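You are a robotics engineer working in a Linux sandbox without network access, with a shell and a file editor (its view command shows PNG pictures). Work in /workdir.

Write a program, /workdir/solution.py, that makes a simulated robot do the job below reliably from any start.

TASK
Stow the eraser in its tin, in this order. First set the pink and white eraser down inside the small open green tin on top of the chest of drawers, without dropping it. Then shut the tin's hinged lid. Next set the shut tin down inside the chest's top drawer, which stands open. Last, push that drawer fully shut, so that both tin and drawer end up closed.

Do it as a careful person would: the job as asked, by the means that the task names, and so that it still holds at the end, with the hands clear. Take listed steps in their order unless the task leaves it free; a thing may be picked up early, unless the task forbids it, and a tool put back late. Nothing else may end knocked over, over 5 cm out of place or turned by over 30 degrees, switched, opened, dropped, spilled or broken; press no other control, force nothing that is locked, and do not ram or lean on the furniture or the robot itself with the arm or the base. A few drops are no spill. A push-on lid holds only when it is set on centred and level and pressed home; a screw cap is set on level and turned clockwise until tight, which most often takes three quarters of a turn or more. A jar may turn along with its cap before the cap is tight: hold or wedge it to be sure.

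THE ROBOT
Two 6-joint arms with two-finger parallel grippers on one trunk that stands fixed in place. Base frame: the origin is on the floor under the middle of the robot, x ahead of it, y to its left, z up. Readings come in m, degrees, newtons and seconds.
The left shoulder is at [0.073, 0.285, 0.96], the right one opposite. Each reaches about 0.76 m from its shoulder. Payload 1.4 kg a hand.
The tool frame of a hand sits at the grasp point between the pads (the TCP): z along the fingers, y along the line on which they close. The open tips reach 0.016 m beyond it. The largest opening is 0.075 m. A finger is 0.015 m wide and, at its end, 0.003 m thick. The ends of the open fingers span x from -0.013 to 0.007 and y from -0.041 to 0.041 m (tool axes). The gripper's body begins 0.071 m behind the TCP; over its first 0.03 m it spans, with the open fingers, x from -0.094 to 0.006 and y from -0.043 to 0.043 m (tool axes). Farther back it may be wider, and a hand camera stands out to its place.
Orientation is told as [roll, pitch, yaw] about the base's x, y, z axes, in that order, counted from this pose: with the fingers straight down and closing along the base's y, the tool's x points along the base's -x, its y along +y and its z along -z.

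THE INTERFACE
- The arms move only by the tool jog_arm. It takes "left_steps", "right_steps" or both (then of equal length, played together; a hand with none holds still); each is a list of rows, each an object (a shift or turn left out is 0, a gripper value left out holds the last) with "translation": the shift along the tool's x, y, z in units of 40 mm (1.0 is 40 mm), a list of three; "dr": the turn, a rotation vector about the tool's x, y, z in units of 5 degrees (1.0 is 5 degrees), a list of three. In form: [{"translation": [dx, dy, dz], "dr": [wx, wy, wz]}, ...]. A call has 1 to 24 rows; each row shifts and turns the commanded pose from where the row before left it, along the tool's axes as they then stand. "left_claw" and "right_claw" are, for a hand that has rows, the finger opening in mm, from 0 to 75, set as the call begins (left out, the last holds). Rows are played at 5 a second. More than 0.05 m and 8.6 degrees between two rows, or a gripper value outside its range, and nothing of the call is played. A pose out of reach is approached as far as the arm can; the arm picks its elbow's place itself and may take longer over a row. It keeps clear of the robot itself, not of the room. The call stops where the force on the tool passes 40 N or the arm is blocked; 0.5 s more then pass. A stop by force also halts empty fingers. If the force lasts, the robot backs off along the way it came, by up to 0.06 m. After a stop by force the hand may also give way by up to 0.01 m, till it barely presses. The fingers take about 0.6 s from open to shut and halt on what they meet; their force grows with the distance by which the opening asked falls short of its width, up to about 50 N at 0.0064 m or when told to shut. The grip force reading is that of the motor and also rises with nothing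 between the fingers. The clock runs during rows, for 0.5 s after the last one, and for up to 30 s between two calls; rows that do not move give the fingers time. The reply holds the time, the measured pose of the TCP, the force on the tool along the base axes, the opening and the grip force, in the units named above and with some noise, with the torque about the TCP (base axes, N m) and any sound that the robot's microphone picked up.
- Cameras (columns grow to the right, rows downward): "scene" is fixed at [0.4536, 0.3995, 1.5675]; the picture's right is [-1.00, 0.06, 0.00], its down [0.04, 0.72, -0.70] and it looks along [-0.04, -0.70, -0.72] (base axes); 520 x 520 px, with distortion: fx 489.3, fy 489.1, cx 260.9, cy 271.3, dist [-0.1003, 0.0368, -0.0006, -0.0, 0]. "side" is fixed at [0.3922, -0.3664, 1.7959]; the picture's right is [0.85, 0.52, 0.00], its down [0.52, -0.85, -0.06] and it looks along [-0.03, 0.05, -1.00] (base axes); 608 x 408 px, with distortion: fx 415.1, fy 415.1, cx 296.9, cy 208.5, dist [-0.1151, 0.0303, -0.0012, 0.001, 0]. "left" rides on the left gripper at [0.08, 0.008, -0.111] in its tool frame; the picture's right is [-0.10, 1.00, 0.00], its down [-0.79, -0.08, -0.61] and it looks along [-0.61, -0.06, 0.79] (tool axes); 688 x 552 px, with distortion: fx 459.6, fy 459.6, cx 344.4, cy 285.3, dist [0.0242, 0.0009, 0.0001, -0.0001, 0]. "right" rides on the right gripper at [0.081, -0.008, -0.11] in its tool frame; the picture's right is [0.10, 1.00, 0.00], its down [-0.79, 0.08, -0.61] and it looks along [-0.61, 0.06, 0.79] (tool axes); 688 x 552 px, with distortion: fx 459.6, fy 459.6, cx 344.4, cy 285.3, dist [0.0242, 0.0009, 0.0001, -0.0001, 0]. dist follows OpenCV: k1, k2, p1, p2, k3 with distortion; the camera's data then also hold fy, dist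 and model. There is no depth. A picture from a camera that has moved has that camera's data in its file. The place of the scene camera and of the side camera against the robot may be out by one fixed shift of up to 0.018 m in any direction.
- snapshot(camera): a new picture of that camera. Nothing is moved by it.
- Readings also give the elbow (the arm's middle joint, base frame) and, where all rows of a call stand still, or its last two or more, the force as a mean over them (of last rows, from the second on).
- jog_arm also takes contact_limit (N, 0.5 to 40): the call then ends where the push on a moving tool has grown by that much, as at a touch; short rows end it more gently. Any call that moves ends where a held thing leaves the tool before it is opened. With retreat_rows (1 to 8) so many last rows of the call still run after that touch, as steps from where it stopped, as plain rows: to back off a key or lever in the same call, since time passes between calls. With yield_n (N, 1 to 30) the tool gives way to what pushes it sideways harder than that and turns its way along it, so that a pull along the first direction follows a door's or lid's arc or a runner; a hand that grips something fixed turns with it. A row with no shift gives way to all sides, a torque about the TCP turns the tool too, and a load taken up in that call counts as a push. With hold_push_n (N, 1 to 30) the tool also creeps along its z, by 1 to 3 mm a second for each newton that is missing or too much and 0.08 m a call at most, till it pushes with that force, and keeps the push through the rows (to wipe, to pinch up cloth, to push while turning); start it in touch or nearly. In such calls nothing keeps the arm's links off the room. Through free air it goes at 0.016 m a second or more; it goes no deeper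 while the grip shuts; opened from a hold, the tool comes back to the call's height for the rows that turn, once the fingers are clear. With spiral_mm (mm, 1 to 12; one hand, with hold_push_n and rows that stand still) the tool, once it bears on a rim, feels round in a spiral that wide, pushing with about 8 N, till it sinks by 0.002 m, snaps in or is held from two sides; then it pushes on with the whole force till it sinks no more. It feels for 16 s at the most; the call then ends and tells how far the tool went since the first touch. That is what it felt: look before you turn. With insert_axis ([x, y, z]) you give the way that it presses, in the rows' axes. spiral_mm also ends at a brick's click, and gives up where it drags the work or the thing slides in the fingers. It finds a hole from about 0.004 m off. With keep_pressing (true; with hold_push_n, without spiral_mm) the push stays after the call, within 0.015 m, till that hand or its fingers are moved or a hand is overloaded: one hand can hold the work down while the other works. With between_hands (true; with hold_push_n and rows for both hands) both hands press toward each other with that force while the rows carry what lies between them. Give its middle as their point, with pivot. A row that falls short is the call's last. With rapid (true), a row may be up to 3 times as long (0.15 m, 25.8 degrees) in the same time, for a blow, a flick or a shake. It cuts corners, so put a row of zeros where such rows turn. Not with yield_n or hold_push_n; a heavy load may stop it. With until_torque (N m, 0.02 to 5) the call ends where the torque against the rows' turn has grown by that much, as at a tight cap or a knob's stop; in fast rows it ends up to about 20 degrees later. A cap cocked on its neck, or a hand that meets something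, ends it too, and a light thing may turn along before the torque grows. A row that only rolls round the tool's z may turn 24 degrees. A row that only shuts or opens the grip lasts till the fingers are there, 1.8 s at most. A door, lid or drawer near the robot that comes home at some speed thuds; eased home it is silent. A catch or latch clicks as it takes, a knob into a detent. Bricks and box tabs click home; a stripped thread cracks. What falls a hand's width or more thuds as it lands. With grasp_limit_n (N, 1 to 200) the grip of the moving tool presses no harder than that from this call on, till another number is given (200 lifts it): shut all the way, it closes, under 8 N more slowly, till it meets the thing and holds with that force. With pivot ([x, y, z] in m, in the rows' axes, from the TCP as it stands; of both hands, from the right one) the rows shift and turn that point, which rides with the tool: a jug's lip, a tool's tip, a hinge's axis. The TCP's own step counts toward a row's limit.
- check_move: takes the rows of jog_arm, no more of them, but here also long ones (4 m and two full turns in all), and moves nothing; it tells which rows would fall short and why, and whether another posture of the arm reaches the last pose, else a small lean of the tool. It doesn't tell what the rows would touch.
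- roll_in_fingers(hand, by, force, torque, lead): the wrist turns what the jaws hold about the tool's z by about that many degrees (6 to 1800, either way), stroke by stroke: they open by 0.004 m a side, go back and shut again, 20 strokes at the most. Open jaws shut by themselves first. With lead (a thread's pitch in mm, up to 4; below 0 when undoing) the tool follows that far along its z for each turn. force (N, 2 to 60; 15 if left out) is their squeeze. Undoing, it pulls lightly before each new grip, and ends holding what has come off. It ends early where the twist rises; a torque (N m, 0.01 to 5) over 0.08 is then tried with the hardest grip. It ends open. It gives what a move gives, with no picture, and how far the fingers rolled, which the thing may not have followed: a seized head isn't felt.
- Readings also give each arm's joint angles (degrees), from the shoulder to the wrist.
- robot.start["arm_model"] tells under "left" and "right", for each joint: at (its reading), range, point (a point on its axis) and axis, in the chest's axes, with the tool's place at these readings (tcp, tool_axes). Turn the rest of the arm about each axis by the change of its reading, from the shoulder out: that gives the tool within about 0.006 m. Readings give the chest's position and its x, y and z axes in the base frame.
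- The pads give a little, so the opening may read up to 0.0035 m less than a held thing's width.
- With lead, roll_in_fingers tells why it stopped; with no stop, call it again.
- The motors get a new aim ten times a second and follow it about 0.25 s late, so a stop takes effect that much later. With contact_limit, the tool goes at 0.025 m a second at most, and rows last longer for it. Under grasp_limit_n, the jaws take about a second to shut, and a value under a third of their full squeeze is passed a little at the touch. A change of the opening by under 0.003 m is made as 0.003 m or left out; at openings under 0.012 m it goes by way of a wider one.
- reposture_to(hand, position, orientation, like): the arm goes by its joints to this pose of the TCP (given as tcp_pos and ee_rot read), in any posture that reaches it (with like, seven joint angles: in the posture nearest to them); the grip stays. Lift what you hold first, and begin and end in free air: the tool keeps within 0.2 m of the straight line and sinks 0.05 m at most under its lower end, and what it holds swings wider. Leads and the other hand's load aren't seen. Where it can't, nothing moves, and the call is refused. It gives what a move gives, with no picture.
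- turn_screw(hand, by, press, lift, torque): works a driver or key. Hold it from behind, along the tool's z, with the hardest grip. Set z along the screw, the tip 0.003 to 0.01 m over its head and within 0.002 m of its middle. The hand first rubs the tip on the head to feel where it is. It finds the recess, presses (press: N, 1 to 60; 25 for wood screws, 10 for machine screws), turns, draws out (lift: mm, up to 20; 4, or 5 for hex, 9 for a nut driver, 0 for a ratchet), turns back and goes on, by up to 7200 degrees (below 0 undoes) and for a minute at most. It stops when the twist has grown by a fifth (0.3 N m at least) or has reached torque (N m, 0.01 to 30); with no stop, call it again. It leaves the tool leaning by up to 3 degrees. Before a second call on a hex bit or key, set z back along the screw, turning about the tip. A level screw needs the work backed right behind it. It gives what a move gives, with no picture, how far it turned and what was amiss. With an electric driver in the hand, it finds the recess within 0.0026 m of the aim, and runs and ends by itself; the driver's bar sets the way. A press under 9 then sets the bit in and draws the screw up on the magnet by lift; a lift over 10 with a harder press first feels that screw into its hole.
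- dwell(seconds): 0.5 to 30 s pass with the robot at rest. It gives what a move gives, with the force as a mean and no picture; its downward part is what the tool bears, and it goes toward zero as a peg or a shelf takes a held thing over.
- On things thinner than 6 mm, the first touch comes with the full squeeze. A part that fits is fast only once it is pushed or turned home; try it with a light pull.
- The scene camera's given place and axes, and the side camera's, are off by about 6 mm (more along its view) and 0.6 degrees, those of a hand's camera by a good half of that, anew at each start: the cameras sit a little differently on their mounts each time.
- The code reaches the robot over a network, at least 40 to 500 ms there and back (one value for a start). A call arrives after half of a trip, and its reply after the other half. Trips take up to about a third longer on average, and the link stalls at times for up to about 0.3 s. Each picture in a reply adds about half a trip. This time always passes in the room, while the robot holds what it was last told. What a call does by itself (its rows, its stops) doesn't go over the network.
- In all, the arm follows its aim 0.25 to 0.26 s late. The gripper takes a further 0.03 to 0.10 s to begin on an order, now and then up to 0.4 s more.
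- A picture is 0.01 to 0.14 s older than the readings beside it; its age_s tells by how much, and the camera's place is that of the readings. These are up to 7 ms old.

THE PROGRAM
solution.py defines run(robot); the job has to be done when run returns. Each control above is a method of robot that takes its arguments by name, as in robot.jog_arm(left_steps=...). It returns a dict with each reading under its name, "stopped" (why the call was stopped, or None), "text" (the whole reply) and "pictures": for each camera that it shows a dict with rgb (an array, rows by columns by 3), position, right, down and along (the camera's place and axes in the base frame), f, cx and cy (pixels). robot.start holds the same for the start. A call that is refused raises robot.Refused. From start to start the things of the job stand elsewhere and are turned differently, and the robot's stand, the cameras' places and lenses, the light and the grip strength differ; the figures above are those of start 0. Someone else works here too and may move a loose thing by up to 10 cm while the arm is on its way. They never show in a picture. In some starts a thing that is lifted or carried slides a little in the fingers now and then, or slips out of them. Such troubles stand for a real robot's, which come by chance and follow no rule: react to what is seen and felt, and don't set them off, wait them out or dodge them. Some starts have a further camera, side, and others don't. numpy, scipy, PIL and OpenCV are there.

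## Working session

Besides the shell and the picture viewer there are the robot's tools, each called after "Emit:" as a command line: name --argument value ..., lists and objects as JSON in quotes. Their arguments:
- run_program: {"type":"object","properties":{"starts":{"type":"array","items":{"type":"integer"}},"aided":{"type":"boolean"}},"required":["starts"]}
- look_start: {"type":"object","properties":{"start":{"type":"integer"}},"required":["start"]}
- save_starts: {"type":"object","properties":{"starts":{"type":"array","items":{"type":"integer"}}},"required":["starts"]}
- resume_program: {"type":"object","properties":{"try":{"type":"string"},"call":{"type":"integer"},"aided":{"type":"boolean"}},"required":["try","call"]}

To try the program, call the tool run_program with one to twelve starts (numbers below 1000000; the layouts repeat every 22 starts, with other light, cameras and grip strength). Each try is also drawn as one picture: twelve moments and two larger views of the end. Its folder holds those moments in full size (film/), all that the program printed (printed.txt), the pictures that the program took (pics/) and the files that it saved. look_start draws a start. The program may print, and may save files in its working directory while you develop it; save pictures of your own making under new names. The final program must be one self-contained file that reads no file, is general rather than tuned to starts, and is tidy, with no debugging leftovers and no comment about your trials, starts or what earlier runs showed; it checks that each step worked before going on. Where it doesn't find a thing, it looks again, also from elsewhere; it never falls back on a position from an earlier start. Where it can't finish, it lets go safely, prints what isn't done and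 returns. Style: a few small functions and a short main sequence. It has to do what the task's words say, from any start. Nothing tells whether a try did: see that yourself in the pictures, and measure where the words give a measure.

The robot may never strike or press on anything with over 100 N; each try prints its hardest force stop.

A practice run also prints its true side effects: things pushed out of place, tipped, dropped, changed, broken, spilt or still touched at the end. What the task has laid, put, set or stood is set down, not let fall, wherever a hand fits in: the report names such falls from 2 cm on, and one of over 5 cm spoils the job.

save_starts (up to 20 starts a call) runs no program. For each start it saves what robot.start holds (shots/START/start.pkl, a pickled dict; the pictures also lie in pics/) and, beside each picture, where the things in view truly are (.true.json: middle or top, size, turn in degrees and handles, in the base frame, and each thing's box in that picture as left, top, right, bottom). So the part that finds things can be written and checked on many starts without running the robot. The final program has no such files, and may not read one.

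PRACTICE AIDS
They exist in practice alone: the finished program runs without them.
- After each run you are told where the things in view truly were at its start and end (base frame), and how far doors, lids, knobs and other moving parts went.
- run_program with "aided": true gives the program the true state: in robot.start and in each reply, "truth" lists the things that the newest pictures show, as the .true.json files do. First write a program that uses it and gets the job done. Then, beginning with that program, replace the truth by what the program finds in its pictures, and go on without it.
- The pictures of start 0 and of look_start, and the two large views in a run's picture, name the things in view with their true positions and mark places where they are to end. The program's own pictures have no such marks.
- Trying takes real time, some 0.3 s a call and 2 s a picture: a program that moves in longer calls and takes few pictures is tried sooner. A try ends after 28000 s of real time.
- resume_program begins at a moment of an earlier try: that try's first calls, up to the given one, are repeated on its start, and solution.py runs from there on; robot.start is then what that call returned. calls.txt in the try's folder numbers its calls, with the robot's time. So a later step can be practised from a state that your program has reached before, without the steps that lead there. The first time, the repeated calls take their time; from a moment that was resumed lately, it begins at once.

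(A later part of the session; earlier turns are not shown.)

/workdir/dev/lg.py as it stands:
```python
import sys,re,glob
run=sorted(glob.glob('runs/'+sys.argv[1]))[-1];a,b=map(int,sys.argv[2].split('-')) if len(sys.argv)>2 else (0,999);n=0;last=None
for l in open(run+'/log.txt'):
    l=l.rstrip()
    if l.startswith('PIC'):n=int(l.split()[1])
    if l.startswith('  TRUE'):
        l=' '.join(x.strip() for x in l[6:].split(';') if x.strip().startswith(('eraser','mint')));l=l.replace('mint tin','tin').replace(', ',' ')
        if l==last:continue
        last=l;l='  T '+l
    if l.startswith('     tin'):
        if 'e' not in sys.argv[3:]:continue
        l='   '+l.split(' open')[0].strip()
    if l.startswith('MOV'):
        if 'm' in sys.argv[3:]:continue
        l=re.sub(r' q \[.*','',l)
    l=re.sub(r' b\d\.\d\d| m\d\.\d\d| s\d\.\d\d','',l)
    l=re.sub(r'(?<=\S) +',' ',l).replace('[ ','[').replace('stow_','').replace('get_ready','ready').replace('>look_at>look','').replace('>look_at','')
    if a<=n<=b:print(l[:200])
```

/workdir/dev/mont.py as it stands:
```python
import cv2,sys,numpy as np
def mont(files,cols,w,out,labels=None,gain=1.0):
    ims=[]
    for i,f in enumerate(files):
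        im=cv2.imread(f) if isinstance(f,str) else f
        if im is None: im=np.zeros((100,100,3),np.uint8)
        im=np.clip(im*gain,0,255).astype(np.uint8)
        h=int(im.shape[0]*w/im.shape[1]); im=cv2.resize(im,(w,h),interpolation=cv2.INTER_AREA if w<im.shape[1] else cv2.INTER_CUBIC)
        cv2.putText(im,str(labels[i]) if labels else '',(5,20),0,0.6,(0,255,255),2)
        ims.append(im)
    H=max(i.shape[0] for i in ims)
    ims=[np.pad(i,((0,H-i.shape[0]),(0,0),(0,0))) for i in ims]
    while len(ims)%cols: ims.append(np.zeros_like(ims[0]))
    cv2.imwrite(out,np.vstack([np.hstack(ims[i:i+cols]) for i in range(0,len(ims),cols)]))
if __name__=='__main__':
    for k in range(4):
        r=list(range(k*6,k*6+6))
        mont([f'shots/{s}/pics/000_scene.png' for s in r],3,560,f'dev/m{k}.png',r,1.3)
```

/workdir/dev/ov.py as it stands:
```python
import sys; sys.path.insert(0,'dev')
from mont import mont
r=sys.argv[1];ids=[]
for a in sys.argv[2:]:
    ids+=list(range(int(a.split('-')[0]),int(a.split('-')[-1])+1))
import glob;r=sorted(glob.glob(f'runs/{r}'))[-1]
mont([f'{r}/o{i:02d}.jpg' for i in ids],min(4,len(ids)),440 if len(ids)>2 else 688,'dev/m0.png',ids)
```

Emit:
run_program --starts '[130,132,133,134,135,138,139,140,141,144,147,149]' --aided true

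```text
start 130: the program ran to its end; ended at 159 s after 80 calls; force stops 0; side effects: none; picture: runs/012_start130/film.png
truly, at the start (base frame, m): eraser middle [0.346, -0.651, 0.806], turned -96.0 degrees; mint tin top [0.486, -0.568, 0.802], turned 59.0 degrees; mint tin lid middle [0.459, -0.544, 0.849], turned to 105.0 degrees (shut 0.0, open 105.0); mint tin middle [0.486, -0.568, 0.813], turned 49.0 degrees; top chest drawer inside top [0.571, -0.401, 0.653], turned -135.0 degrees; top chest drawer middle [0.528, -0.359, 0.679], slid to 0.17 (shut 0.0, open 0.343)
truly, at the end (base frame, m): eraser middle [0.541, -0.514, 0.663], turned -136.0 degrees; mint tin top [0.541, -0.514, 0.654], turned 55.0 degrees; mint tin lid middle [0.541, -0.514, 0.683], turned to -0.0 degrees (shut 0.0, open 105.0); mint tin middle [0.541, -0.514, 0.666], turned 45.0 degrees; top chest drawer middle [0.649, -0.479, 0.679], slid to -0.0 (shut 0.0, open 0.343); face towel middle [0.707, -0.438, 0.803], its own corners [[0.912, -0.433, 0.803], [0.711, -0.241, 0.806], [0.51, -0.441, 0.803], [0.716, -0.633, 0.803]], 100% lying open; wash bowl middle [0.82, -0.205, 0.83], turned 135.0 degrees; hairbrush middle [0.827, -0.388, 0.673], turned -135.0 degrees; stapler middle [0.693, -0.693, 0.816], turned 145.0 degrees; second chest drawer middle [0.648, -0.478, 0.515], slid to 0.0 (shut 0.0, open 0.343); stapler arm middle [0.692, -0.692, 0.841], turned to -0.0 degrees (shut 0.0, open 9.0)
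truly, parts that move: mint tin lid turns from 0 (shut) to 105 (open) degrees: 105 at the start, -0 to 105 on the way, -0 at the end; top chest drawer slides from 0 (shut) to 343 (open) mm: 170 at the start, 0 to 170 on the way, -0 at the end; stapler arm turns from 0 (shut) to 9 (open) degrees: -0 at the start, -0 to -0 on the way, -0 at the end; second chest drawer slides from 0 (shut) to 343 (open) mm: 0 at the start, 0 to 0 on the way, 0 at the end; third chest drawer slides from 0 (shut) to 343 (open) mm: 0 at the start, 0 to 0 on the way, 0 at the end
Trying again: the arm fell short of its aim
Done: the eraser is in the shut tin, and the tin in the shut drawer.

start 132: the program ran to its end; ended at 260 s after 155 calls; force stops 0; side effects: none; picture: runs/012_start132/film.png
truly, at the start (base frame, m): eraser middle [0.369, -0.628, 0.806], turned 113.0 degrees; mint tin top [0.468, -0.501, 0.802], turned 14.0 degrees; mint tin lid middle [0.465, -0.465, 0.849], turned to 105.0 degrees (shut 0.0, open 105.0); mint tin middle [0.468, -0.501, 0.813], turned 4.0 degrees; top chest drawer inside top [0.5, -0.26, 0.653], turned -135.0 degrees; top chest drawer middle [0.458, -0.217, 0.679], slid to 0.17 (shut 0.0, open 0.343); mug middle [0.502, -0.672, 0.847], turned 165.0 degrees
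truly, at the end (base frame, m): mint tin top [0.526, -0.318, 0.654], turned 53.0 degrees; mint tin lid middle [0.526, -0.318, 0.683], turned to -0.0 degrees (shut 0.0, open 105.0); top chest drawer middle [0.578, -0.337, 0.679], slid to -0.0 (shut 0.0, open 0.343); face towel middle [0.636, -0.296, 0.803], its own corners [[0.841, -0.292, 0.803], [0.64, -0.1, 0.806], [0.44, -0.3, 0.803], [0.646, -0.491, 0.803]], 100% lying open; wash bowl middle [0.75, -0.064, 0.83], turned 135.0 degrees; hairbrush middle [0.756, -0.247, 0.673], turned -135.0 degrees; second chest drawer middle [0.577, -0.337, 0.515], slid to 0.0 (shut 0.0, open 0.343); paint box middle [0.891, -0.254, 0.808], turned -135.0 degrees; stapler middle [0.622, -0.552, 0.816], turned 145.0 degrees; stapler arm middle [0.621, -0.551, 0.841], turned to -0.0 degrees (shut 0.0, open 9.0)
truly, parts that move: mint tin lid turns from 0 (shut) to 105 (open) degrees: 105 at the start, -0 to 105 on the way, -0 at the end; top chest drawer slides from 0 (shut) to 343 (open) mm: 170 at the start, 0 to 170 on the way, -0 at the end; stapler arm turns from 0 (shut) to 9 (open) degrees: -0 at the start, -0 to -0 on the way, -0 at the end; second chest drawer slides from 0 (shut) to 343 (open) mm: 0 at the start, 0 to 0 on the way, 0 at the end; third chest drawer slides from 0 (shut) to 343 (open) mm: 0 at the start, 0 to 0 on the way, 0 at the end
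Done: the eraser is in the shut tin, and the tin in the shut drawer.

start 133: the program ran to its end; ended at 161 s after 78 calls; force stops 0; side effects: none; picture: runs/012_start133/film.png
truly, at the start (base frame, m): eraser middle [0.622, -0.345, 0.806], turned -56.0 degrees; mint tin top [0.533, -0.24, 0.802], turned 176.0 degrees; mint tin lid middle [0.524, -0.275, 0.849], turned to 105.0 degrees (shut 0.0, open 105.0); mint tin middle [0.533, -0.24, 0.813], turned 166.0 degrees; top chest drawer inside top [0.537, -0.03, 0.653], turned -90.0 degrees; top chest drawer middle [0.477, -0.03, 0.679], slid to 0.17 (shut 0.0, open 0.343); wash bowl middle [0.575, 0.285, 0.83], turned 180.0 degrees; hairbrush middle [0.538, 0.16, 0.673], turned -90.0 degrees; face towel middle [0.66, 0.04, 0.803], its own corners [[0.801, 0.188, 0.803], [0.524, 0.182, 0.806], [0.523, -0.101, 0.803], [0.804, -0.091, 0.803]], 100% lying open
truly, at the end (base frame, m): eraser middle [0.599, -0.178, 0.663], turned -89.0 degrees; mint tin lid middle [0.598, -0.178, 0.683], turned to -0.0 degrees (shut 0.0, open 105.0); mint tin middle [0.598, -0.178, 0.666], turned 90.0 degrees; top chest drawer middle [0.647, -0.03, 0.679], slid to -0.0 (shut 0.0, open 0.343); face towel middle [0.66, 0.04, 0.803], its own corners [[0.801, 0.188, 0.803], [0.524, 0.182, 0.806], [0.523, -0.101, 0.803], [0.804, -0.091, 0.803]], 100% lying open; wash bowl middle [0.575, 0.285, 0.83], turned 180.0 degrees; hairbrush middle [0.709, 0.16, 0.673], turned -90.0 degrees; stapler middle [0.83, -0.15, 0.816], turned -170.0 degrees; second chest drawer middle [0.647, -0.03, 0.515], slid to 0.0 (shut 0.0, open 0.343); stapler arm middle [0.829, -0.151, 0.841], turned to -0.0 degrees (shut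 0.0, open 9.0)
truly, parts that move: mint tin lid turns from 0 (shut) to 105 (open) degrees: 105 at the start, -0 to 105 on the way, -0 at the end; top chest drawer slides from 0 (shut) to 343 (open) mm: 170 at the start, 0 to 170 on the way, -0 at the end; stapler arm turns from 0 (shut) to 9 (open) degrees: -0 at the start, -0 to -0 on the way, -0 at the end; second chest drawer slides from 0 (shut) to 343 (open) mm: 0 at the start, 0 to 0 on the way, 0 at the end; third chest drawer slides from 0 (shut) to 343 (open) mm: 0 at the start, 0 to 0 on the way, 0 at the end
Done: the eraser is in the shut tin, and the tin in the shut drawer.

start 134: the program ran to its end; ended at 182 s after 75 calls; force stops 0; side effects: none; picture: runs/012_start134/film.png
truly, at the start (base frame, m): eraser middle [0.368, -0.706, 0.806], turned 171.0 degrees; mint tin top [0.429, -0.55, 0.802], turned -9.0 degrees; mint tin lid middle [0.44, -0.516, 0.849], turned to 105.0 degrees (shut 0.0, open 105.0); mint tin middle [0.429, -0.55, 0.813], turned -19.0 degrees; top chest drawer inside top [0.5, -0.33, 0.653], turned -135.0 degrees; top chest drawer middle [0.458, -0.288, 0.679], slid to 0.17 (shut 0.0, open 0.343); mug middle [0.502, -0.742, 0.847], turned 165.0 degrees
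truly, at the end (base frame, m): eraser middle [0.535, -0.373, 0.663], turned -136.0 degrees; mint tin top [0.538, -0.374, 0.654], turned 55.0 degrees; top chest drawer middle [0.578, -0.408, 0.679], slid to -0.0 (shut 0.0, open 0.343); face towel middle [0.636, -0.367, 0.803], its own corners [[0.841, -0.362, 0.803], [0.64, -0.171, 0.806], [0.44, -0.371, 0.803], [0.646, -0.562, 0.803]], 100% lying open; wash bowl middle [0.75, -0.134, 0.83], turned 135.0 degrees; hairbrush middle [0.756, -0.317, 0.673], turned -135.0 degrees; stapler middle [0.622, -0.622, 0.816], turned 145.0 degrees; second chest drawer middle [0.577, -0.408, 0.515], slid to 0.0 (shut 0.0, open 0.343); stapler arm middle [0.621, -0.621, 0.841], turned to -0.0 degrees (shut 0.0, open 9.0)
truly, parts that move: mint tin lid turns from 0 (shut) to 105 (open) degrees: 105 at the start, -0 to 105 on the way, -0 at the end; top chest drawer slides from 0 (shut) to 343 (open) mm: 170 at the start, 0 to 170 on the way, -0 at the end; stapler arm turns from 0 (shut) to 9 (open) degrees: -0 at the start, -0 to -0 on the way, -0 at the end; second chest drawer slides from 0 (shut) to 343 (open) mm: 0 at the start, 0 to 0 on the way, 0 at the end; third chest drawer slides from 0 (shut) to 343 (open) mm: 0 at the start, 0 to 0 on the way, 0 at the end
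Done: the eraser is in the shut tin, and the tin in the shut drawer.

start 135: the program ran to its end; ended at 159 s after 81 calls; force stops 0; side effects: none; picture: runs/012_start135/film.png
truly, at the start (base frame, m): eraser middle [0.405, -0.48, 0.806], turned 80.0 degrees; mint tin top [0.449, -0.35, 0.802], turned 151.0 degrees; mint tin lid middle [0.427, -0.378, 0.849], turned to 105.0 degrees (shut 0.0, open 105.0); mint tin middle [0.449, -0.35, 0.813], turned 141.0 degrees; top chest drawer inside top [0.571, -0.189, 0.653], turned -135.0 degrees; top chest drawer middle [0.528, -0.147, 0.679], slid to 0.17 (shut 0.0, open 0.343); mug middle [0.573, -0.601, 0.847], turned 165.0 degrees; stapler middle [0.693, -0.481, 0.816], turned 145.0 degrees; stapler arm middle [0.692, -0.48, 0.841], turned to -0.0 degrees (shut 0.0, open 9.0); face towel middle [0.707, -0.226, 0.803], its own corners [[0.912, -0.221, 0.803], [0.711, -0.029, 0.806], [0.51, -0.229, 0.803], [0.716, -0.421, 0.803]], 100% lying open
truly, at the end (base frame, m): mint tin top [0.543, -0.3, 0.654], turned -125.0 degrees; mint tin middle [0.543, -0.3, 0.666], turned -135.0 degrees; top chest drawer middle [0.649, -0.267, 0.679], slid to -0.0 (shut 0.0, open 0.343); face towel middle [0.707, -0.226, 0.803], its own corners [[0.912, -0.221, 0.803], [0.711, -0.029, 0.806], [0.51, -0.229, 0.803], [0.716, -0.421, 0.803]], 100% lying open; wash bowl middle [0.82, 0.007, 0.83], turned 135.0 degrees; hairbrush middle [0.827, -0.176, 0.673], turned -135.0 degrees; second chest drawer middle [0.648, -0.266, 0.515], slid to 0.0 (shut 0.0, open 0.343); stapler middle [0.693, -0.481, 0.816], turned 145.0 degrees; stapler arm middle [0.692, -0.48, 0.841], turned to -0.0 degrees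 (shut 0.0, open 9.0)
truly, parts that move: mint tin lid turns from 0 (shut) to 105 (open) degrees: 105 at the start, -0 to 105 on the way, -0 at the end; top chest drawer slides from 0 (shut) to 343 (open) mm: 170 at the start, 0 to 170 on the way, -0 at the end; stapler arm turns from 0 (shut) to 9 (open) degrees: -0 at the start, -0 to -0 on the way, -0 at the end; second chest drawer slides from 0 (shut) to 343 (open) mm: 0 at the start, 0 to 0 on the way, 0 at the end; third chest drawer slides from 0 (shut) to 343 (open) mm: 0 at the start, 0 to 0 on the way, 0 at the end
Done: the eraser is in the shut tin, and the tin in the shut drawer.

start 138: the program ran to its end; ended at 144 s after 76 calls; force stops 0; side effects: none; picture: runs/012_start138/film.png
truly, at the start (base frame, m): eraser middle [0.354, -0.647, 0.806], turned -16.0 degrees; mint tin top [0.491, -0.533, 0.802], turned 139.0 degrees; mint tin lid middle [0.463, -0.556, 0.849], turned to 105.0 degrees (shut 0.0, open 105.0); mint tin middle [0.491, -0.533, 0.813], turned 129.0 degrees; top chest drawer inside top [0.571, -0.33, 0.653], turned -135.0 degrees; top chest drawer middle [0.528, -0.288, 0.679], slid to 0.17 (shut 0.0, open 0.343)
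truly, at the end (base frame, m): eraser middle [0.539, -0.446, 0.663], turned 46.0 degrees; mint tin lid middle [0.537, -0.445, 0.683], turned to -0.0 degrees (shut 0.0, open 105.0); mint tin middle [0.537, -0.445, 0.666], turned -135.0 degrees; top chest drawer middle [0.649, -0.408, 0.679], slid to -0.0 (shut 0.0, open 0.343); face towel middle [0.707, -0.367, 0.803], its own corners [[0.912, -0.362, 0.803], [0.711, -0.171, 0.806], [0.51, -0.371, 0.803], [0.716, -0.562, 0.803]], 100% lying open; wash bowl middle [0.82, -0.134, 0.83], turned 135.0 degrees; hairbrush middle [0.827, -0.318, 0.673], turned -135.0 degrees; stapler middle [0.693, -0.622, 0.816], turned 145.0 degrees; second chest drawer middle [0.648, -0.408, 0.515], slid to 0.0 (shut 0.0, open 0.343); stapler arm middle [0.692, -0.621, 0.841], turned to -0.0 degrees (shut 0.0, open 9.0)
truly, parts that move: mint tin lid turns from 0 (shut) to 105 (open) degrees: 105 at the start, -0 to 105 on the way, -0 at the end; top chest drawer slides from 0 (shut) to 343 (open) mm: 170 at the start, 0 to 170 on the way, -0 at the end; stapler arm turns from 0 (shut) to 9 (open) degrees: -0 at the start, -0 to -0 on the way, -0 at the end; second chest drawer slides from 0 (shut) to 343 (open) mm: 0 at the start, 0 to 0 on the way, 0 at the end; third chest drawer slides from 0 (shut) to 343 (open) mm: 0 at the start, 0 to 0 on the way, 0 at the end
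Done: the eraser is in the shut tin, and the tin in the shut drawer.

start 139: the program ran to its end; ended at 157 s after 75 calls; force stops 0; side effects: none; picture: runs/012_start139/film.png
truly, at the start (base frame, m): eraser middle [0.621, -0.328, 0.806], turned -126.0 degrees; mint tin top [0.517, -0.232, 0.802], turned 7.0 degrees; mint tin lid middle [0.519, -0.196, 0.849], turned to 105.0 degrees (shut 0.0, open 105.0); mint tin middle [0.517, -0.232, 0.813], turned -3.0 degrees; top chest drawer inside top [0.537, -0.03, 0.653], turned -90.0 degrees; top chest drawer middle [0.477, -0.03, 0.679], slid to 0.17 (shut 0.0, open 0.343); wash bowl middle [0.575, 0.285, 0.83], turned 180.0 degrees; face towel middle [0.66, 0.04, 0.803], its own corners [[0.801, 0.188, 0.803], [0.524, 0.182, 0.806], [0.523, -0.101, 0.803], [0.804, -0.091, 0.803]], 100% lying open; hairbrush middle [0.538, 0.16, 0.673], turned -90.0 degrees
truly, at the end (base frame, m): eraser middle [0.598, -0.127, 0.663], turned -91.0 degrees; mint tin top [0.599, -0.127, 0.654], turned 100.0 degrees; mint tin lid middle [0.599, -0.127, 0.683], turned to -0.0 degrees (shut 0.0, open 105.0); mint tin middle [0.599, -0.127, 0.666], turned 90.0 degrees; top chest drawer middle [0.647, -0.03, 0.679], slid to -0.0 (shut 0.0, open 0.343); face towel middle [0.66, 0.04, 0.803], its own corners [[0.801, 0.188, 0.803], [0.524, 0.182, 0.806], [0.523, -0.101, 0.803], [0.804, -0.091, 0.803]], 100% lying open; wash bowl middle [0.575, 0.285, 0.83], turned 180.0 degrees; hairbrush middle [0.709, 0.16, 0.673], turned -90.0 degrees; second chest drawer middle [0.647, -0.03, 0.515], slid to 0.0 (shut 0.0, open 0.343); stapler middle [0.83, -0.15, 0.816], turned -170.0 degrees; stapler arm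 middle [0.829, -0.151, 0.841], turned to -0.0 degrees (shut 0.0, open 9.0)
truly, parts that move: mint tin lid turns from 0 (shut) to 105 (open) degrees: 105 at the start, -0 to 105 on the way, -0 at the end; top chest drawer slides from 0 (shut) to 343 (open) mm: 170 at the start, 0 to 170 on the way, -0 at the end; stapler arm turns from 0 (shut) to 9 (open) degrees: -0 at the start, -0 to -0 on the way, -0 at the end; second chest drawer slides from 0 (shut) to 343 (open) mm: 0 at the start, 0 to 0 on the way, 0 at the end; third chest drawer slides from 0 (shut) to 343 (open) mm: 0 at the start, 0 to 0 on the way, 0 at the end
Done: the eraser is in the shut tin, and the tin in the shut drawer.

start 140: the program ran to its end; ended at 181 s after 77 calls; force stops 0; side effects: none; picture: runs/012_start140/film.png
truly, at the start (base frame, m): eraser middle [0.539, -0.257, 0.806], turned 49.0 degrees; mint tin top [0.533, -0.143, 0.802], turned 173.0 degrees; mint tin lid middle [0.522, -0.178, 0.849], turned to 105.0 degrees (shut 0.0, open 105.0); mint tin middle [0.533, -0.143, 0.813], turned 163.0 degrees; top chest drawer inside top [0.537, -0.03, 0.653], turned -90.0 degrees; top chest drawer middle [0.477, -0.03, 0.679], slid to 0.17 (shut 0.0, open 0.343); wash bowl middle [0.575, 0.285, 0.83], turned 180.0 degrees; hairbrush middle [0.538, 0.16, 0.673], turned -90.0 degrees; face towel middle [0.66, 0.04, 0.803], its own corners [[0.801, 0.188, 0.803], [0.524, 0.182, 0.806], [0.523, -0.101, 0.803], [0.804, -0.091, 0.803]], 100% lying open
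truly, at the end (base frame, m): eraser middle [0.596, -0.17, 0.663], turned -89.0 degrees; mint tin lid middle [0.596, -0.17, 0.683], turned to -0.0 degrees (shut 0.0, open 105.0); top chest drawer middle [0.647, -0.03, 0.679], slid to -0.0 (shut 0.0, open 0.343); face towel middle [0.66, 0.04, 0.803], its own corners [[0.801, 0.188, 0.803], [0.524, 0.182, 0.806], [0.523, -0.101, 0.803], [0.804, -0.091, 0.803]], 100% lying open; wash bowl middle [0.575, 0.285, 0.83], turned 180.0 degrees; stapler middle [0.83, -0.15, 0.816], turned -170.0 degrees; hairbrush middle [0.709, 0.16, 0.673], turned -90.0 degrees; stapler arm middle [0.829, -0.151, 0.841], turned to -0.0 degrees (shut 0.0, open 9.0); second chest drawer middle [0.647, -0.03, 0.515], slid to 0.0 (shut 0.0, open 0.343)
truly, parts that move: mint tin lid turns from 0 (shut) to 105 (open) degrees: 105 at the start, -0 to 105 on the way, -0 at the end; top chest drawer slides from 0 (shut) to 343 (open) mm: 170 at the start, 0 to 170 on the way, -0 at the end; stapler arm turns from 0 (shut) to 9 (open) degrees: -0 at the start, -0 to -0 on the way, -0 at the end; second chest drawer slides from 0 (shut) to 343 (open) mm: 0 at the start, 0 to 0 on the way, 0 at the end; third chest drawer slides from 0 (shut) to 343 (open) mm: 0 at the start, 0 to 0 on the way, 0 at the end
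Done: the eraser is in the shut tin, and the tin in the shut drawer.

start 141: the program ran to its end; ended at 506 s after 414 calls; force stops 0; side effects: none; picture: runs/012_start141/film.png
truly, at the start (base frame, m): eraser middle [0.313, -0.6, 0.806], turned -100.0 degrees; mint tin top [0.411, -0.373, 0.802], turned -106.0 degrees; mint tin lid middle [0.443, -0.388, 0.849], turned to 105.0 degrees (shut 0.0, open 105.0); mint tin middle [0.411, -0.373, 0.813], turned -116.0 degrees; top chest drawer inside top [0.5, -0.26, 0.653], turned -135.0 degrees; top chest drawer middle [0.458, -0.217, 0.679], slid to 0.17 (shut 0.0, open 0.343); mug middle [0.502, -0.672, 0.847], turned 165.0 degrees
truly, at the end (base frame, m): eraser middle [0.313, -0.6, 0.806], turned -100.0 degrees; mint tin lid middle [0.443, -0.388, 0.849], turned to 105.0 degrees (shut 0.0, open 105.0); mint tin middle [0.411, -0.373, 0.813], turned -116.0 degrees; top chest drawer inside top [0.5, -0.26, 0.653], turned -135.0 degrees; top chest drawer middle [0.458, -0.217, 0.679], slid to 0.17 (shut 0.0, open 0.343); face towel middle [0.636, -0.296, 0.803], its own corners [[0.841, -0.292, 0.803], [0.64, -0.1, 0.806], [0.44, -0.3, 0.803], [0.646, -0.491, 0.803]], 100% lying open; stapler arm middle [0.621, -0.551, 0.841], turned to -0.0 degrees (shut 0.0, open 9.0); stapler middle [0.622, -0.552, 0.816], turned 145.0 degrees; hairbrush middle [0.635, -0.126, 0.673], turned -135.0 degrees; wash bowl middle [0.75, -0.064, 0.83], turned 135.0 degrees; paint box middle [0.891, -0.254, 0.808], turned -135.0 degrees; mug middle [0.502, -0.672, 0.847], turned 165.0 degrees; second chest drawer middle [0.577, -0.337, 0.515], slid to 0.0 (shut 0.0, open 0.343)
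truly, parts that move: mint tin lid turns from 0 (shut) to 105 (open) degrees: 105 at the start, 105 to 105 on the way, 105 at the end; top chest drawer slides from 0 (shut) to 343 (open) mm: 170 at the start, 170 to 170 on the way, 170 at the end; stapler arm turns from 0 (shut) to 9 (open) degrees: -0 at the start, -0 to -0 on the way, -0 at the end; second chest drawer slides from 0 (shut) to 343 (open) mm: 0 at the start, 0 to 0 on the way, 0 at the end
Trying again: the eraser is not to be seen
Trying again: the eraser is not to be seen
Trying again: the eraser is not to be seen
Trying again: the eraser is not to be seen
Trying again: the eraser is not to be seen
Trying again: the eraser is not to be seen
Trying again: the eraser is not to be seen
Trying again: the eraser is not to be seen
Not done: set the eraser down in the tin, shut the lid, set the tin down in the drawer, push the drawer shut

start 144: the program ran to its end; ended at 170 s after 75 calls; force stops 0; side effects: none; picture: runs/012_start144/film.png
truly, at the start (base frame, m): eraser middle [0.547, -0.576, 0.806], turned 68.0 degrees; mint tin top [0.515, -0.475, 0.802], turned -68.0 degrees; mint tin lid middle [0.55, -0.468, 0.849], turned to 105.0 degrees (shut 0.0, open 105.0); mint tin middle [0.515, -0.475, 0.813], turned -78.0 degrees; top chest drawer inside top [0.571, -0.33, 0.653], turned -135.0 degrees; top chest drawer middle [0.528, -0.288, 0.679], slid to 0.17 (shut 0.0, open 0.343)
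truly, at the end (base frame, m): eraser middle [0.536, -0.444, 0.663], turned -135.0 degrees; mint tin top [0.537, -0.444, 0.654], turned 56.0 degrees; top chest drawer middle [0.649, -0.408, 0.679], slid to -0.0 (shut 0.0, open 0.343); face towel middle [0.707, -0.367, 0.803], its own corners [[0.912, -0.362, 0.803], [0.711, -0.171, 0.806], [0.51, -0.371, 0.803], [0.716, -0.562, 0.803]], 100% lying open; wash bowl middle [0.82, -0.134, 0.83], turned 135.0 degrees; hairbrush middle [0.827, -0.317, 0.673], turned -135.0 degrees; stapler middle [0.693, -0.622, 0.816], turned 145.0 degrees; second chest drawer middle [0.648, -0.408, 0.515], slid to 0.0 (shut 0.0, open 0.343); stapler arm middle [0.692, -0.621, 0.841], turned to -0.0 degrees (shut 0.0, open 9.0)
truly, parts that move: mint tin lid turns from 0 (shut) to 105 (open) degrees: 105 at the start, 0 to 105 on the way, -0 at the end; top chest drawer slides from 0 (shut) to 343 (open) mm: 170 at the start, 0 to 170 on the way, -0 at the end; stapler arm turns from 0 (shut) to 9 (open) degrees: -0 at the start, -0 to -0 on the way, -0 at the end; second chest drawer slides from 0 (shut) to 343 (open) mm: 0 at the start, 0 to 0 on the way, 0 at the end; third chest drawer slides from 0 (shut) to 343 (open) mm: 0 at the start, 0 to 0 on the way, 0 at the end
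Done: the eraser is in the shut tin, and the tin in the shut drawer.

start 147: the program ran to its end; ended at 569 s after 421 calls; force stops 0; side effects: eraser tipped; mint tin tipped; mint tin was dropped, not set down; picture: runs/012_start147/film.png
truly, at the start (base frame, m): eraser middle [0.522, -0.379, 0.806], turned 88.0 degrees; mint tin top [0.519, -0.184, 0.802], turned 173.0 degrees; mint tin lid middle [0.508, -0.219, 0.849], turned to 105.0 degrees (shut 0.0, open 105.0); mint tin middle [0.519, -0.184, 0.813], turned 163.0 degrees; top chest drawer inside top [0.537, -0.03, 0.653], turned -90.0 degrees; top chest drawer middle [0.477, -0.03, 0.679], slid to 0.17 (shut 0.0, open 0.343); wash bowl middle [0.575, 0.285, 0.83], turned 180.0 degrees; hairbrush middle [0.538, 0.16, 0.673], turned -90.0 degrees; face towel middle [0.66, 0.04, 0.803], its own corners [[0.801, 0.188, 0.803], [0.524, 0.182, 0.806], [0.523, -0.101, 0.803], [0.804, -0.091, 0.803]], 100% lying open
truly, at the end (base frame, m): mint tin top [0.463, -0.181, 0.69], turned -100.0 degrees; mint tin lid middle [0.434, -0.176, 0.69], turned to 0.0 degrees (shut 0.0, open 105.0); mint tin middle [0.452, -0.179, 0.69], turned 158.0 degrees; top chest drawer inside top [0.537, -0.03, 0.653], turned -90.0 degrees; top chest drawer middle [0.477, -0.03, 0.679], slid to 0.17 (shut 0.0, open 0.343); face towel middle [0.66, 0.04, 0.803], its own corners [[0.801, 0.188, 0.803], [0.524, 0.182, 0.806], [0.523, -0.101, 0.803], [0.804, -0.091, 0.803]], 100% lying open; wash bowl middle [0.575, 0.285, 0.83], turned 180.0 degrees; stapler middle [0.83, -0.15, 0.816], turned -170.0 degrees; stapler arm middle [0.829, -0.151, 0.841], turned to -0.0 degrees (shut 0.0, open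 9.0); hairbrush middle [0.538, 0.16, 0.673], turned -90.0 degrees; mug middle [0.83, -0.32, 0.847], turned -150.0 degrees
truly, parts that move: mint tin lid turns from 0 (shut) to 105 (open) degrees: 105 at the start, -0 to 105 on the way, 0 at the end; top chest drawer slides from 0 (shut) to 343 (open) mm: 170 at the start, 170 to 170 on the way, 170 at the end; stapler arm turns from 0 (shut) to 9 (open) degrees: -0 at the start, -0 to -0 on the way, -0 at the end; second chest drawer slides from 0 (shut) to 343 (open) mm: 0 at the start, 0 to 0 on the way, 0 at the end
Trying again: the tin is not to be seen
Trying again: the tin is not to be seen
Trying again: the tin is not to be seen
Trying again: the tin is not to be seen
Trying again: the tin is not to be seen
Trying again: the tin is not to be seen
Trying again: the tin is not to be seen
Not done: set the tin down in the drawer, push the drawer shut

start 149: the program ran to its end; ended at 190 s after 79 calls; force stops 0; side effects: none; picture: runs/012_start149/film.png
truly, at the start (base frame, m): eraser middle [0.534, -0.393, 0.806], turned 107.0 degrees; mint tin top [0.545, -0.156, 0.802], turned 20.0 degrees; mint tin lid middle [0.539, -0.121, 0.849], turned to 105.0 degrees (shut 0.0, open 105.0); mint tin middle [0.545, -0.156, 0.813], turned 10.0 degrees; top chest drawer inside top [0.537, -0.03, 0.653], turned -90.0 degrees; top chest drawer middle [0.477, -0.03, 0.679], slid to 0.17 (shut 0.0, open 0.343); wash bowl middle [0.575, 0.285, 0.83], turned 180.0 degrees; hairbrush middle [0.538, 0.16, 0.673], turned -90.0 degrees; face towel middle [0.66, 0.04, 0.803], its own corners [[0.801, 0.188, 0.803], [0.524, 0.182, 0.806], [0.523, -0.101, 0.803], [0.804, -0.091, 0.803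]], 100% lying open
truly, at the end (base frame, m): eraser middle [0.594, -0.127, 0.663], turned -89.0 degrees; mint tin lid middle [0.595, -0.128, 0.683], turned to -0.0 degrees (shut 0.0, open 105.0); mint tin middle [0.595, -0.128, 0.666], turned 90.0 degrees; top chest drawer middle [0.647, -0.03, 0.679], slid to -0.0 (shut 0.0, open 0.343); face towel middle [0.66, 0.04, 0.803], its own corners [[0.801, 0.188, 0.803], [0.524, 0.182, 0.806], [0.523, -0.101, 0.803], [0.804, -0.091, 0.803]], 100% lying open; wash bowl middle [0.575, 0.285, 0.83], turned 180.0 degrees; hairbrush middle [0.709, 0.16, 0.673], turned -90.0 degrees; stapler middle [0.83, -0.15, 0.816], turned -170.0 degrees; second chest drawer middle [0.647, -0.03, 0.515], slid to 0.0 (shut 0.0, open 0.343); stapler arm middle [0.829, -0.151, 0.841], turned to -0.0 degrees (shut 0.0, open 9.0)
truly, parts that move: mint tin lid turns from 0 (shut) to 105 (open) degrees: 105 at the start, -0 to 105 on the way, -0 at the end; top chest drawer slides from 0 (shut) to 343 (open) mm: 170 at the start, 0 to 170 on the way, -0 at the end; stapler arm turns from 0 (shut) to 9 (open) degrees: -0 at the start, -0 to -0 on the way, -0 at the end; second chest drawer slides from 0 (shut) to 343 (open) mm: 0 at the start, 0 to 0 on the way, 0 at the end; third chest drawer slides from 0 (shut) to 343 (open) mm: 0 at the start, 0 to 0 on the way, 0 at the end
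Done: the eraser is in the shut tin, and the tin in the shut drawer.
```

```bash
cd /workdir; export OMP_NUM_THREADS=1 OPENBLAS_NUM_THREADS=1; python dev/lg.py 012_start147 19-30 e | cut -c1-190; python dev/ov.py 012_start147 21-28
```

```text
PIC 19 right eraser>set_down>look 0.8s seen et steady et 5 e30/31 c5/5 t127/138 t0.85
   tin [92.8 -153.8 0.0|0.0 0.0 163.2|105.2] er [4.1 0.0 -19.4|0.6 5.3 0.1|0.0]
MOV eraser>set_down t58 ok at [87.1 -153.3 45.1] [-4.9 -5.3 -16.5] err [-0.5 -2.7 -1.6] F [7.1 2.4 0.4] w 22.1
MOV eraser>set_down t61 ok at [88.4 -151.3 25.8] [-4.4 -5.7 -16.5] err [0.8 -0.6 6.1] F [0.7 0.3 1.4] w 22.1
GRIP eraser>set_down 26.5 w 26.2
MOV eraser>set_down t64 ok at [86.2 -151.7 53.8] [-4.7 -5.1 -17. ] err [-1.4 -1.1 -2.9] F [-0.2 -0.2 -2. ] w 26.2
MOV eraser>set_down>rise t66 ok at [84.9 -152.5 69.6] [-4.8 -4.9 -16.9] err [-1.4 -0.8 -0.4] F [-4.2 -1.2 -1.2] w 26.2
  T eraser: [0.521 -0.185 0.81] yaw -17.0 tilt 0 tin lid: 105.0 tin: [0.519 -0.184 0.813] yaw 163.0 tilt 0
PIC 20 right eraser>set_down>look 0.5s seen et steady et 4 c9/9 t111/135 e74/74 e0.95 t0.78
   tin [92.7 -154.0 0.0|0.0 0.0 163.2|105.0] er [95.6 -154.8 3.0|0.0 0.0 -17.0|0.0]
GRIP eraser 46.0 w 46.2
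GRIP shut_lid 0.0 w 0.0
MOV shut_lid t76 ok at [75.6 -213.2 123.2] [-0.1 -0. -31.8] err [0.6 -0.8 2.8] F [7.1 1. 1.6] w 0.0
PIC 21 right shut_lid>look 0.6s seen cet steady cet 15 c24/24 t119/133 e65/82 e0.93 t0.75
   tin [92.8 -154.1 0.0|0.0 0.0 163.1|105.1] er [94.8 -154.3 4.6|0.0 0.0 -16.5|0.0]
MOV shut_lid t79 ok at [78.5 -211.9 80.4] [0.4 -0.6 -31.9] err [3.4 0.5 5. ] F [7.3 0.5 -0.4] w 0.0
MOV shut_lid t83 ok at [99. -144.3 71.1] [1.1 -1. -31.6] err [4.1 2.7 6.2] F [-7.6 -2.2 -1.2] w 0.0
   TEXT heard: thud
MOV shut_lid t86 ok at [99.6 -137.1 51.1] [1.1 -0.8 -31.8] err [2.7 3.4 6.5] F [-4.5 -1.2 -1.9] w 0.0
MOV shut_lid>rise t88 ok at [100.8 -135.4 92.3] [3. -2.5 -31.8] err [1.2 1.7 2.4] F [-0.9 -0.6 -0.8] w 0.0
GRIP shut_lid 71.0 w 70.7
MOV shut_lid>find t92 ok at [81.7 -157.9 129.5] [-0.2 -6. 14.1] err [2.1 -0.5 -0.5] F [7.9 2.1 1.3] w 70.7
  T eraser: [0.522 -0.183 0.81] yaw -17.0 tilt 0 tin lid: -0.0 tin: [0.519 -0.183 0.813] yaw 163.0 tilt 0
PIC 22 right shut_lid>find 0.2s seen t steady t 4 c0/1 t90/99 t0.92
   tin [93.5 -151.9 0.0|0.0 0.0 162.9|-0.6] er [94.7 -154.5 4.6|0.0 0.0 -16.4|0.0]
MOV shut_lid>find t96 ok at [80.7 -154.1 132.4] [-6.4 -2.6 85. ] err [0.5 1.2 2.4] F [0.1 -1.3 -1.3] w 70.7
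PIC 23 right shut_lid>find 0.3s seen ct steady ct 7 c29/29 t54/69 t0.94
   tin [92.1 -151.9 0.0|0.0 0.0 162.9|0.7] er [94.9 -154.5 4.6|0.0 0.0 -16.5|0.0]
GRIP tin>pick_up>plan 71.0 w 70.7
MOV tin>pick_up t116 ok at [87.7 -151.5 96.7] [1. -2.2 -17.1] err [1.3 -1.3 3.3] F [-7. -0.6 -2. ] w 70.7
PIC 24 right tin>pick_up>look 0.2s seen t steady t 7 c4/4 t40/50 t0.87
   tin [92.0 -153.2 0.0|0.0 0.0 162.8|0.3] er [94.8 -154.6 4.6|0.0 0.0 -16.5|0.0]
MOV tin>pick_up t130 ok at [85.8 -151. 59.3] [0.3 -0.3 -17.5] err [-0.5 0.5 0.9] F [5.7 1.9 1.6] w 70.7
PIC 25 right tin>pick_up>look 0.3s seen t steady t 4 t57/62 t0.88
   tin [92.1 -153.3 0.0|0.0 0.0 162.9|0.0] er [94.8 -154.6 4.6|0.0 0.0 -16.5|0.0]
MOV tin>pick_up t145 ok at [85.8 -150.4 31.7] [0.1 0.5 -17.1] err [-0.5 1.1 0.3] F [0.7 0.4 1.9] w 70.7
MOV tin>pick_up t146 ok at [86.5 -152.2 22.5] [-0.1 0. -17.1] err [0.1 -0.7 -0.9] F [3.5 -0.1 -0.4] w 70.7
GRIP tin>pick_up 0.0 w 49.6
MOV tin>pick_up t151 ok at [85.5 -152.1 45.8] [-0.3 0.3 -17.1] err [-0.9 -0.6 -2.6] F [-1. 0.9 -2.1] w 49.6
  T eraser: [0.521 -0.184 0.833] yaw -17.0 tilt 0 tin lid: -0.0 tin: [0.519 -0.183 0.836] yaw 163.0 tilt 0
PIC 26 right tin>pick_up>look 0.3s seen t steady t 4 t46/58
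   tin [6.3 -0.3 -22.5|0.3 0.2 -180.5|0.0] er [94.8 -154.6 4.6|0.0 0.0 -16.5|0.0]
MOV tin>put_aside>set_down t156 ok at [43.8 -170.6 54. ] [0.2 0.1 20.6] err [-0.4 1.4 -3.5] F [9.2 1.6 -1. ] w 49.6
  T eraser: [0.479 -0.199 0.841] yaw 20.0 tilt 0 tin lid: -0.0 tin: [0.477 -0.2 0.844] yaw -160.0 tilt 0
PIC 27 right tin>put_aside>set_down>look 0.2s seen t steady t 17 t54/59
   tin [5.1 -0.2 -21.5|0.3 0.1 -180.3|0.0] er [94.8 -154.6 4.6|0.0 0.0 -16.5|0.0]
MOV tin>put_aside>set_down t157 ok at [47. -171.5 52. ] [0.3 -0.5 20. ] err [1.8 0.2 5.5] F [-1.3 0.3 0.7] w 49.6
MOV tin>put_aside>set_down t160 ok at [46. -171.7 22.2] [0.3 -0.2 20. ] err [0.7 -0. 2.7] F [2. 0.4 2.5] w 49.6
GRIP tin>put_aside>set_down 57.6 w 57.8
MOV tin>put_aside>set_down t164 ok at [43.2 -172.9 52.1] [0.5 0.9 19.9] err [-2.1 -1.2 -4.5] F [0.5 0.1 -2.2] w 57.5
MOV tin>put_aside>set_down>rise t165 ok at [42.1 -172.4 70.8] [0.5 1.1 20. ] err [-1.1 0.5 0.8] F [0. 0.2 -3.1] w 57.5
  T eraser: [0.454 -0.184 0.683] yaw -66.0 tilt 90 tin lid: 0.0 tin: [0.452 -0.179 0.69] yaw 158.0 tilt 90
PIC 28 right tin>put_aside>set_down>look 0.2s seen steady [] t0.00
   tin [48.2 -170.9 0.0|0.0 0.0 -160.2|0.0] er [94.8 -154.6 4.6|0.0 0.0 -16.5|0.0]
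MOV tin>find t167 ok at [49.4 -170.4 133.1] [-0.2 -1.1 14.2] err [1.2 0.4 3.1] F [-11.4 -3. -3.3] w 57.5
PIC 29 right tin>find 0.2s seen steady [] t0.00
   tin [48.2 -170.9 0.0|0.0 0.0 -160.2|0.0] er [94.8 -154.6 4.6|0.0 0.0 -16.5|0.0]
PIC 30 scene tin>find>survey 0.4s seen c steady c 0 c86/97 t0.00
   tin [48.2 -170.9 0.0|0.0 0.0 -160.2|0.0] er [94.8 -154.6 4.6|0.0 0.0 -16.5|0.0]
  T tin lid: 0.0 tin: [0.452 -0.179 0.69] yaw 158.0 tilt 90
```

View /workdir/dev/m0.png

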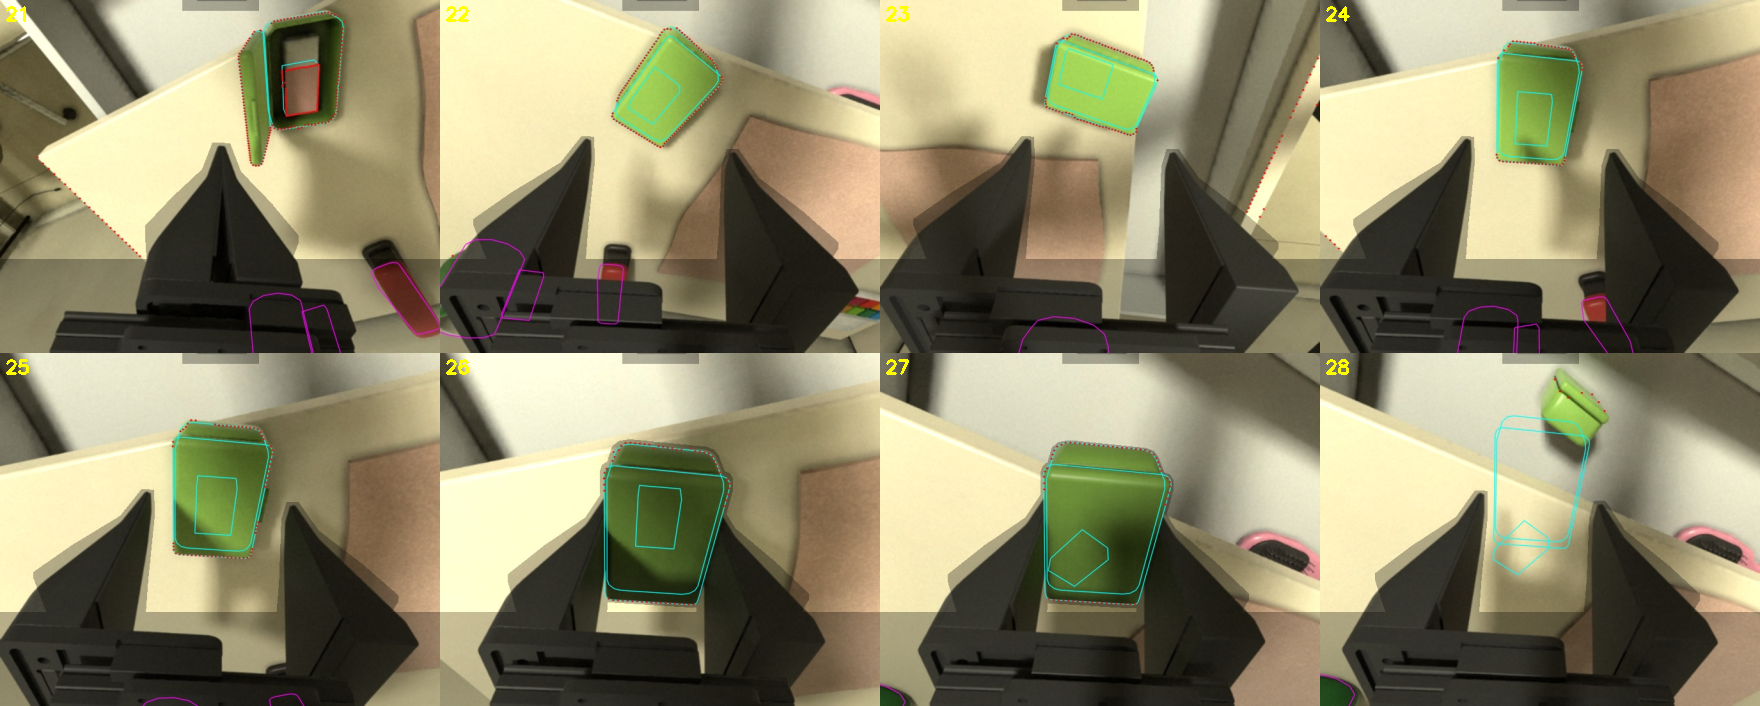

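```bash
cd /workdir; export OMP_NUM_THREADS=1 OPENBLAS_NUM_THREADS=1; grep -E "^PIC|^     tin" runs/012_start147/log.txt | head -12 | cut -c1-200; python dev/lg.py 012_start141 1-14 m | cut -c1-150; python - <<'E'
import sys; sys.path.insert(0,'dev')
from mont import mont
mont(['runs/012_start147/o01.jpg','runs/012_start147/o02.jpg','runs/012_start141/o01.jpg']+[f'runs/012_start141/o{i:02d}.jpg' for i in (2,6,7,8,9)],4,440,'dev/m0.png',[1,2,1,2,6,7,8,9])
E
```

```text
PIC 1 scene get_ready 1.3s seen cet steady c 3 c111/127 t38/45 e14/15 b-0.71 e-0.79 m-0.69 s-0.76 t-0.85
     tin [88.5 -155.8 0.0|0.0 0.0 164.2|106.4] er [92.6 -350.7 0.0|0.0 0.0 88.2|0.0] open 0.1112 dq [0. 0. 0. 0. 0. 0.] mt [0. 0. 0.] vw [-0. -0. -0.]
PIC 2 side get_ready 0.7s seen cet steady ce 12 c65/89 t23/27 e14/15 b-0.71 e-0.77 m0.00 s-0.91 t-0.84
     tin [90.8 -149.7 0.0|0.0 0.0 164.0|113.2] er [93.5 -349.8 0.0|0.0 0.0 89.0|0.0] open 0.1129 dq [0. 0. 0. 0. 0. 0.] mt [0. 0. 0.] vw [-0. -0.  0.]
PIC 3 scene get_ready>find>look_at>look>survey 0.5s seen c steady c 0 c82/100 b-0.73 e0.00 m0.70 s-0.78 t0.00
     tin [91.3 -149.8 0.0|0.0 0.0 164.0|113.1] er [93.9 -349.8 0.0|0.0 0.0 89.0|0.0] open 0.1124 dq [0. 0. 0. 0. 0. 0.] mt [0. 0. 0.] vw [ 0. -0. -0.]
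PIC 4 side get_ready>find>look_at>look>survey 0.3s seen ce steady ce 4 c86/109 e10/15 b0.74 e0.80 m0.00 s-0.91 t0.00
     tin [91.3 -149.2 0.0|0.0 0.0 164.0|113.2] er [94.3 -349.3 0.0|0.0 0.0 90.7|0.0] open 0.1125 dq [0. 0. 0. 0. 0. 0.] mt [0. 0. 0.] vw [-0. -0. -0.]
PIC 5 scene get_ready>find>look_at>look>survey 0.4s seen c steady c 0 c83/100 b0.90 e0.00 m0.70 s-0.78 t0.00
     tin [91.5 -149.2 0.0|0.0 0.0 164.0|113.2] er [94.5 -349.3 0.0|0.0 0.0 90.7|0.0] open 0.1123 dq [0. 0. 0. 0. 0. 0.] mt [0. 0. 0.] vw [ 0. -0. -0.]
PIC 6 side get_ready>find>look_at>look>survey 0.3s seen ce steady ce 2 c88/112 e15/15 b-0.75 e0.80 m0.00 s-0.91 t0.00
     tin [91.2 -149.3 0.0|0.0 0.0 163.9|113.1] er [93.7 -349.4 0.0|0.0 0.0 89.7|0.0] open 0.1122 dq [0. 0. 0. 0. 0. 0.] mt [0. 0. 0.] vw [ 0.  -0.1 -0.1]
PIC 1 scene ready 0.5s seen ct steady c 2 c81/87 t27/29 b-0.74 e0.00 m-0.78 s-0.75 t-0.70
PIC 2 side ready 0.4s seen ct steady ct 4 c113/123 t29/34 e0.00 s-0.91 t-0.81
  T eraser: [0.313 -0.6 0.806] yaw -100.0 tilt 0 tin lid: 105.0 tin: [0.411 -0.373 0.813] yaw -116.0 tilt 0
PIC 3 scene ready>find>survey 0.5s seen ct steady c 2 c86/96 t27/31 b-0.75 e0.00 s-0.74 t0.67
PIC 4 side ready>find>survey 0.4s seen c steady c 0 c108/116 e0.00 s-0.91 t0.00
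PIC 5 scene ready>find>survey 0.5s seen ct steady ct 1 c88/97 t27/31 e0.00 t0.68
PIC 6 side ready>find>survey 0.2s seen c steady c 0 c110/119 e0.00 t0.00
PIC 7 right ready>find 0.5s seen cft steady cft 7 c37/37 f103/115 t110/131 e0.00 t-0.92
PIC 8 scene ready>find>survey 0.4s seen ct steady ct 1 c84/98 t30/31 b-0.74 e0.00 t0.70
PIC 9 side ready>find>survey 0.3s seen c steady c 0 c94/104 b-0.58 e0.00 t0.00
PIC 10 right ready>find 0.2s seen ct steady ct 7 c65/65 t134/146 e0.00 t0.89
PIC 11 right ready>find 0.3s seen ct steady ct 6 c21/21 t141/153 e0.00 t0.86
GRIP eraser 46.0 w 45.8
PIC 12 right eraser>find 0.4s seen t steady t 4 c3/3 t91/109 e0.00 t0.91
PIC 13 scene eraser>find>survey 0.4s seen ct steady ct 1 c84/94 t29/31 e0.00 t0.71
PIC 14 side eraser>find>survey 0.6s seen ct steady ct 3 c107/115 t25/35 b-0.57 e0.00 s-0.70 t0.78
```

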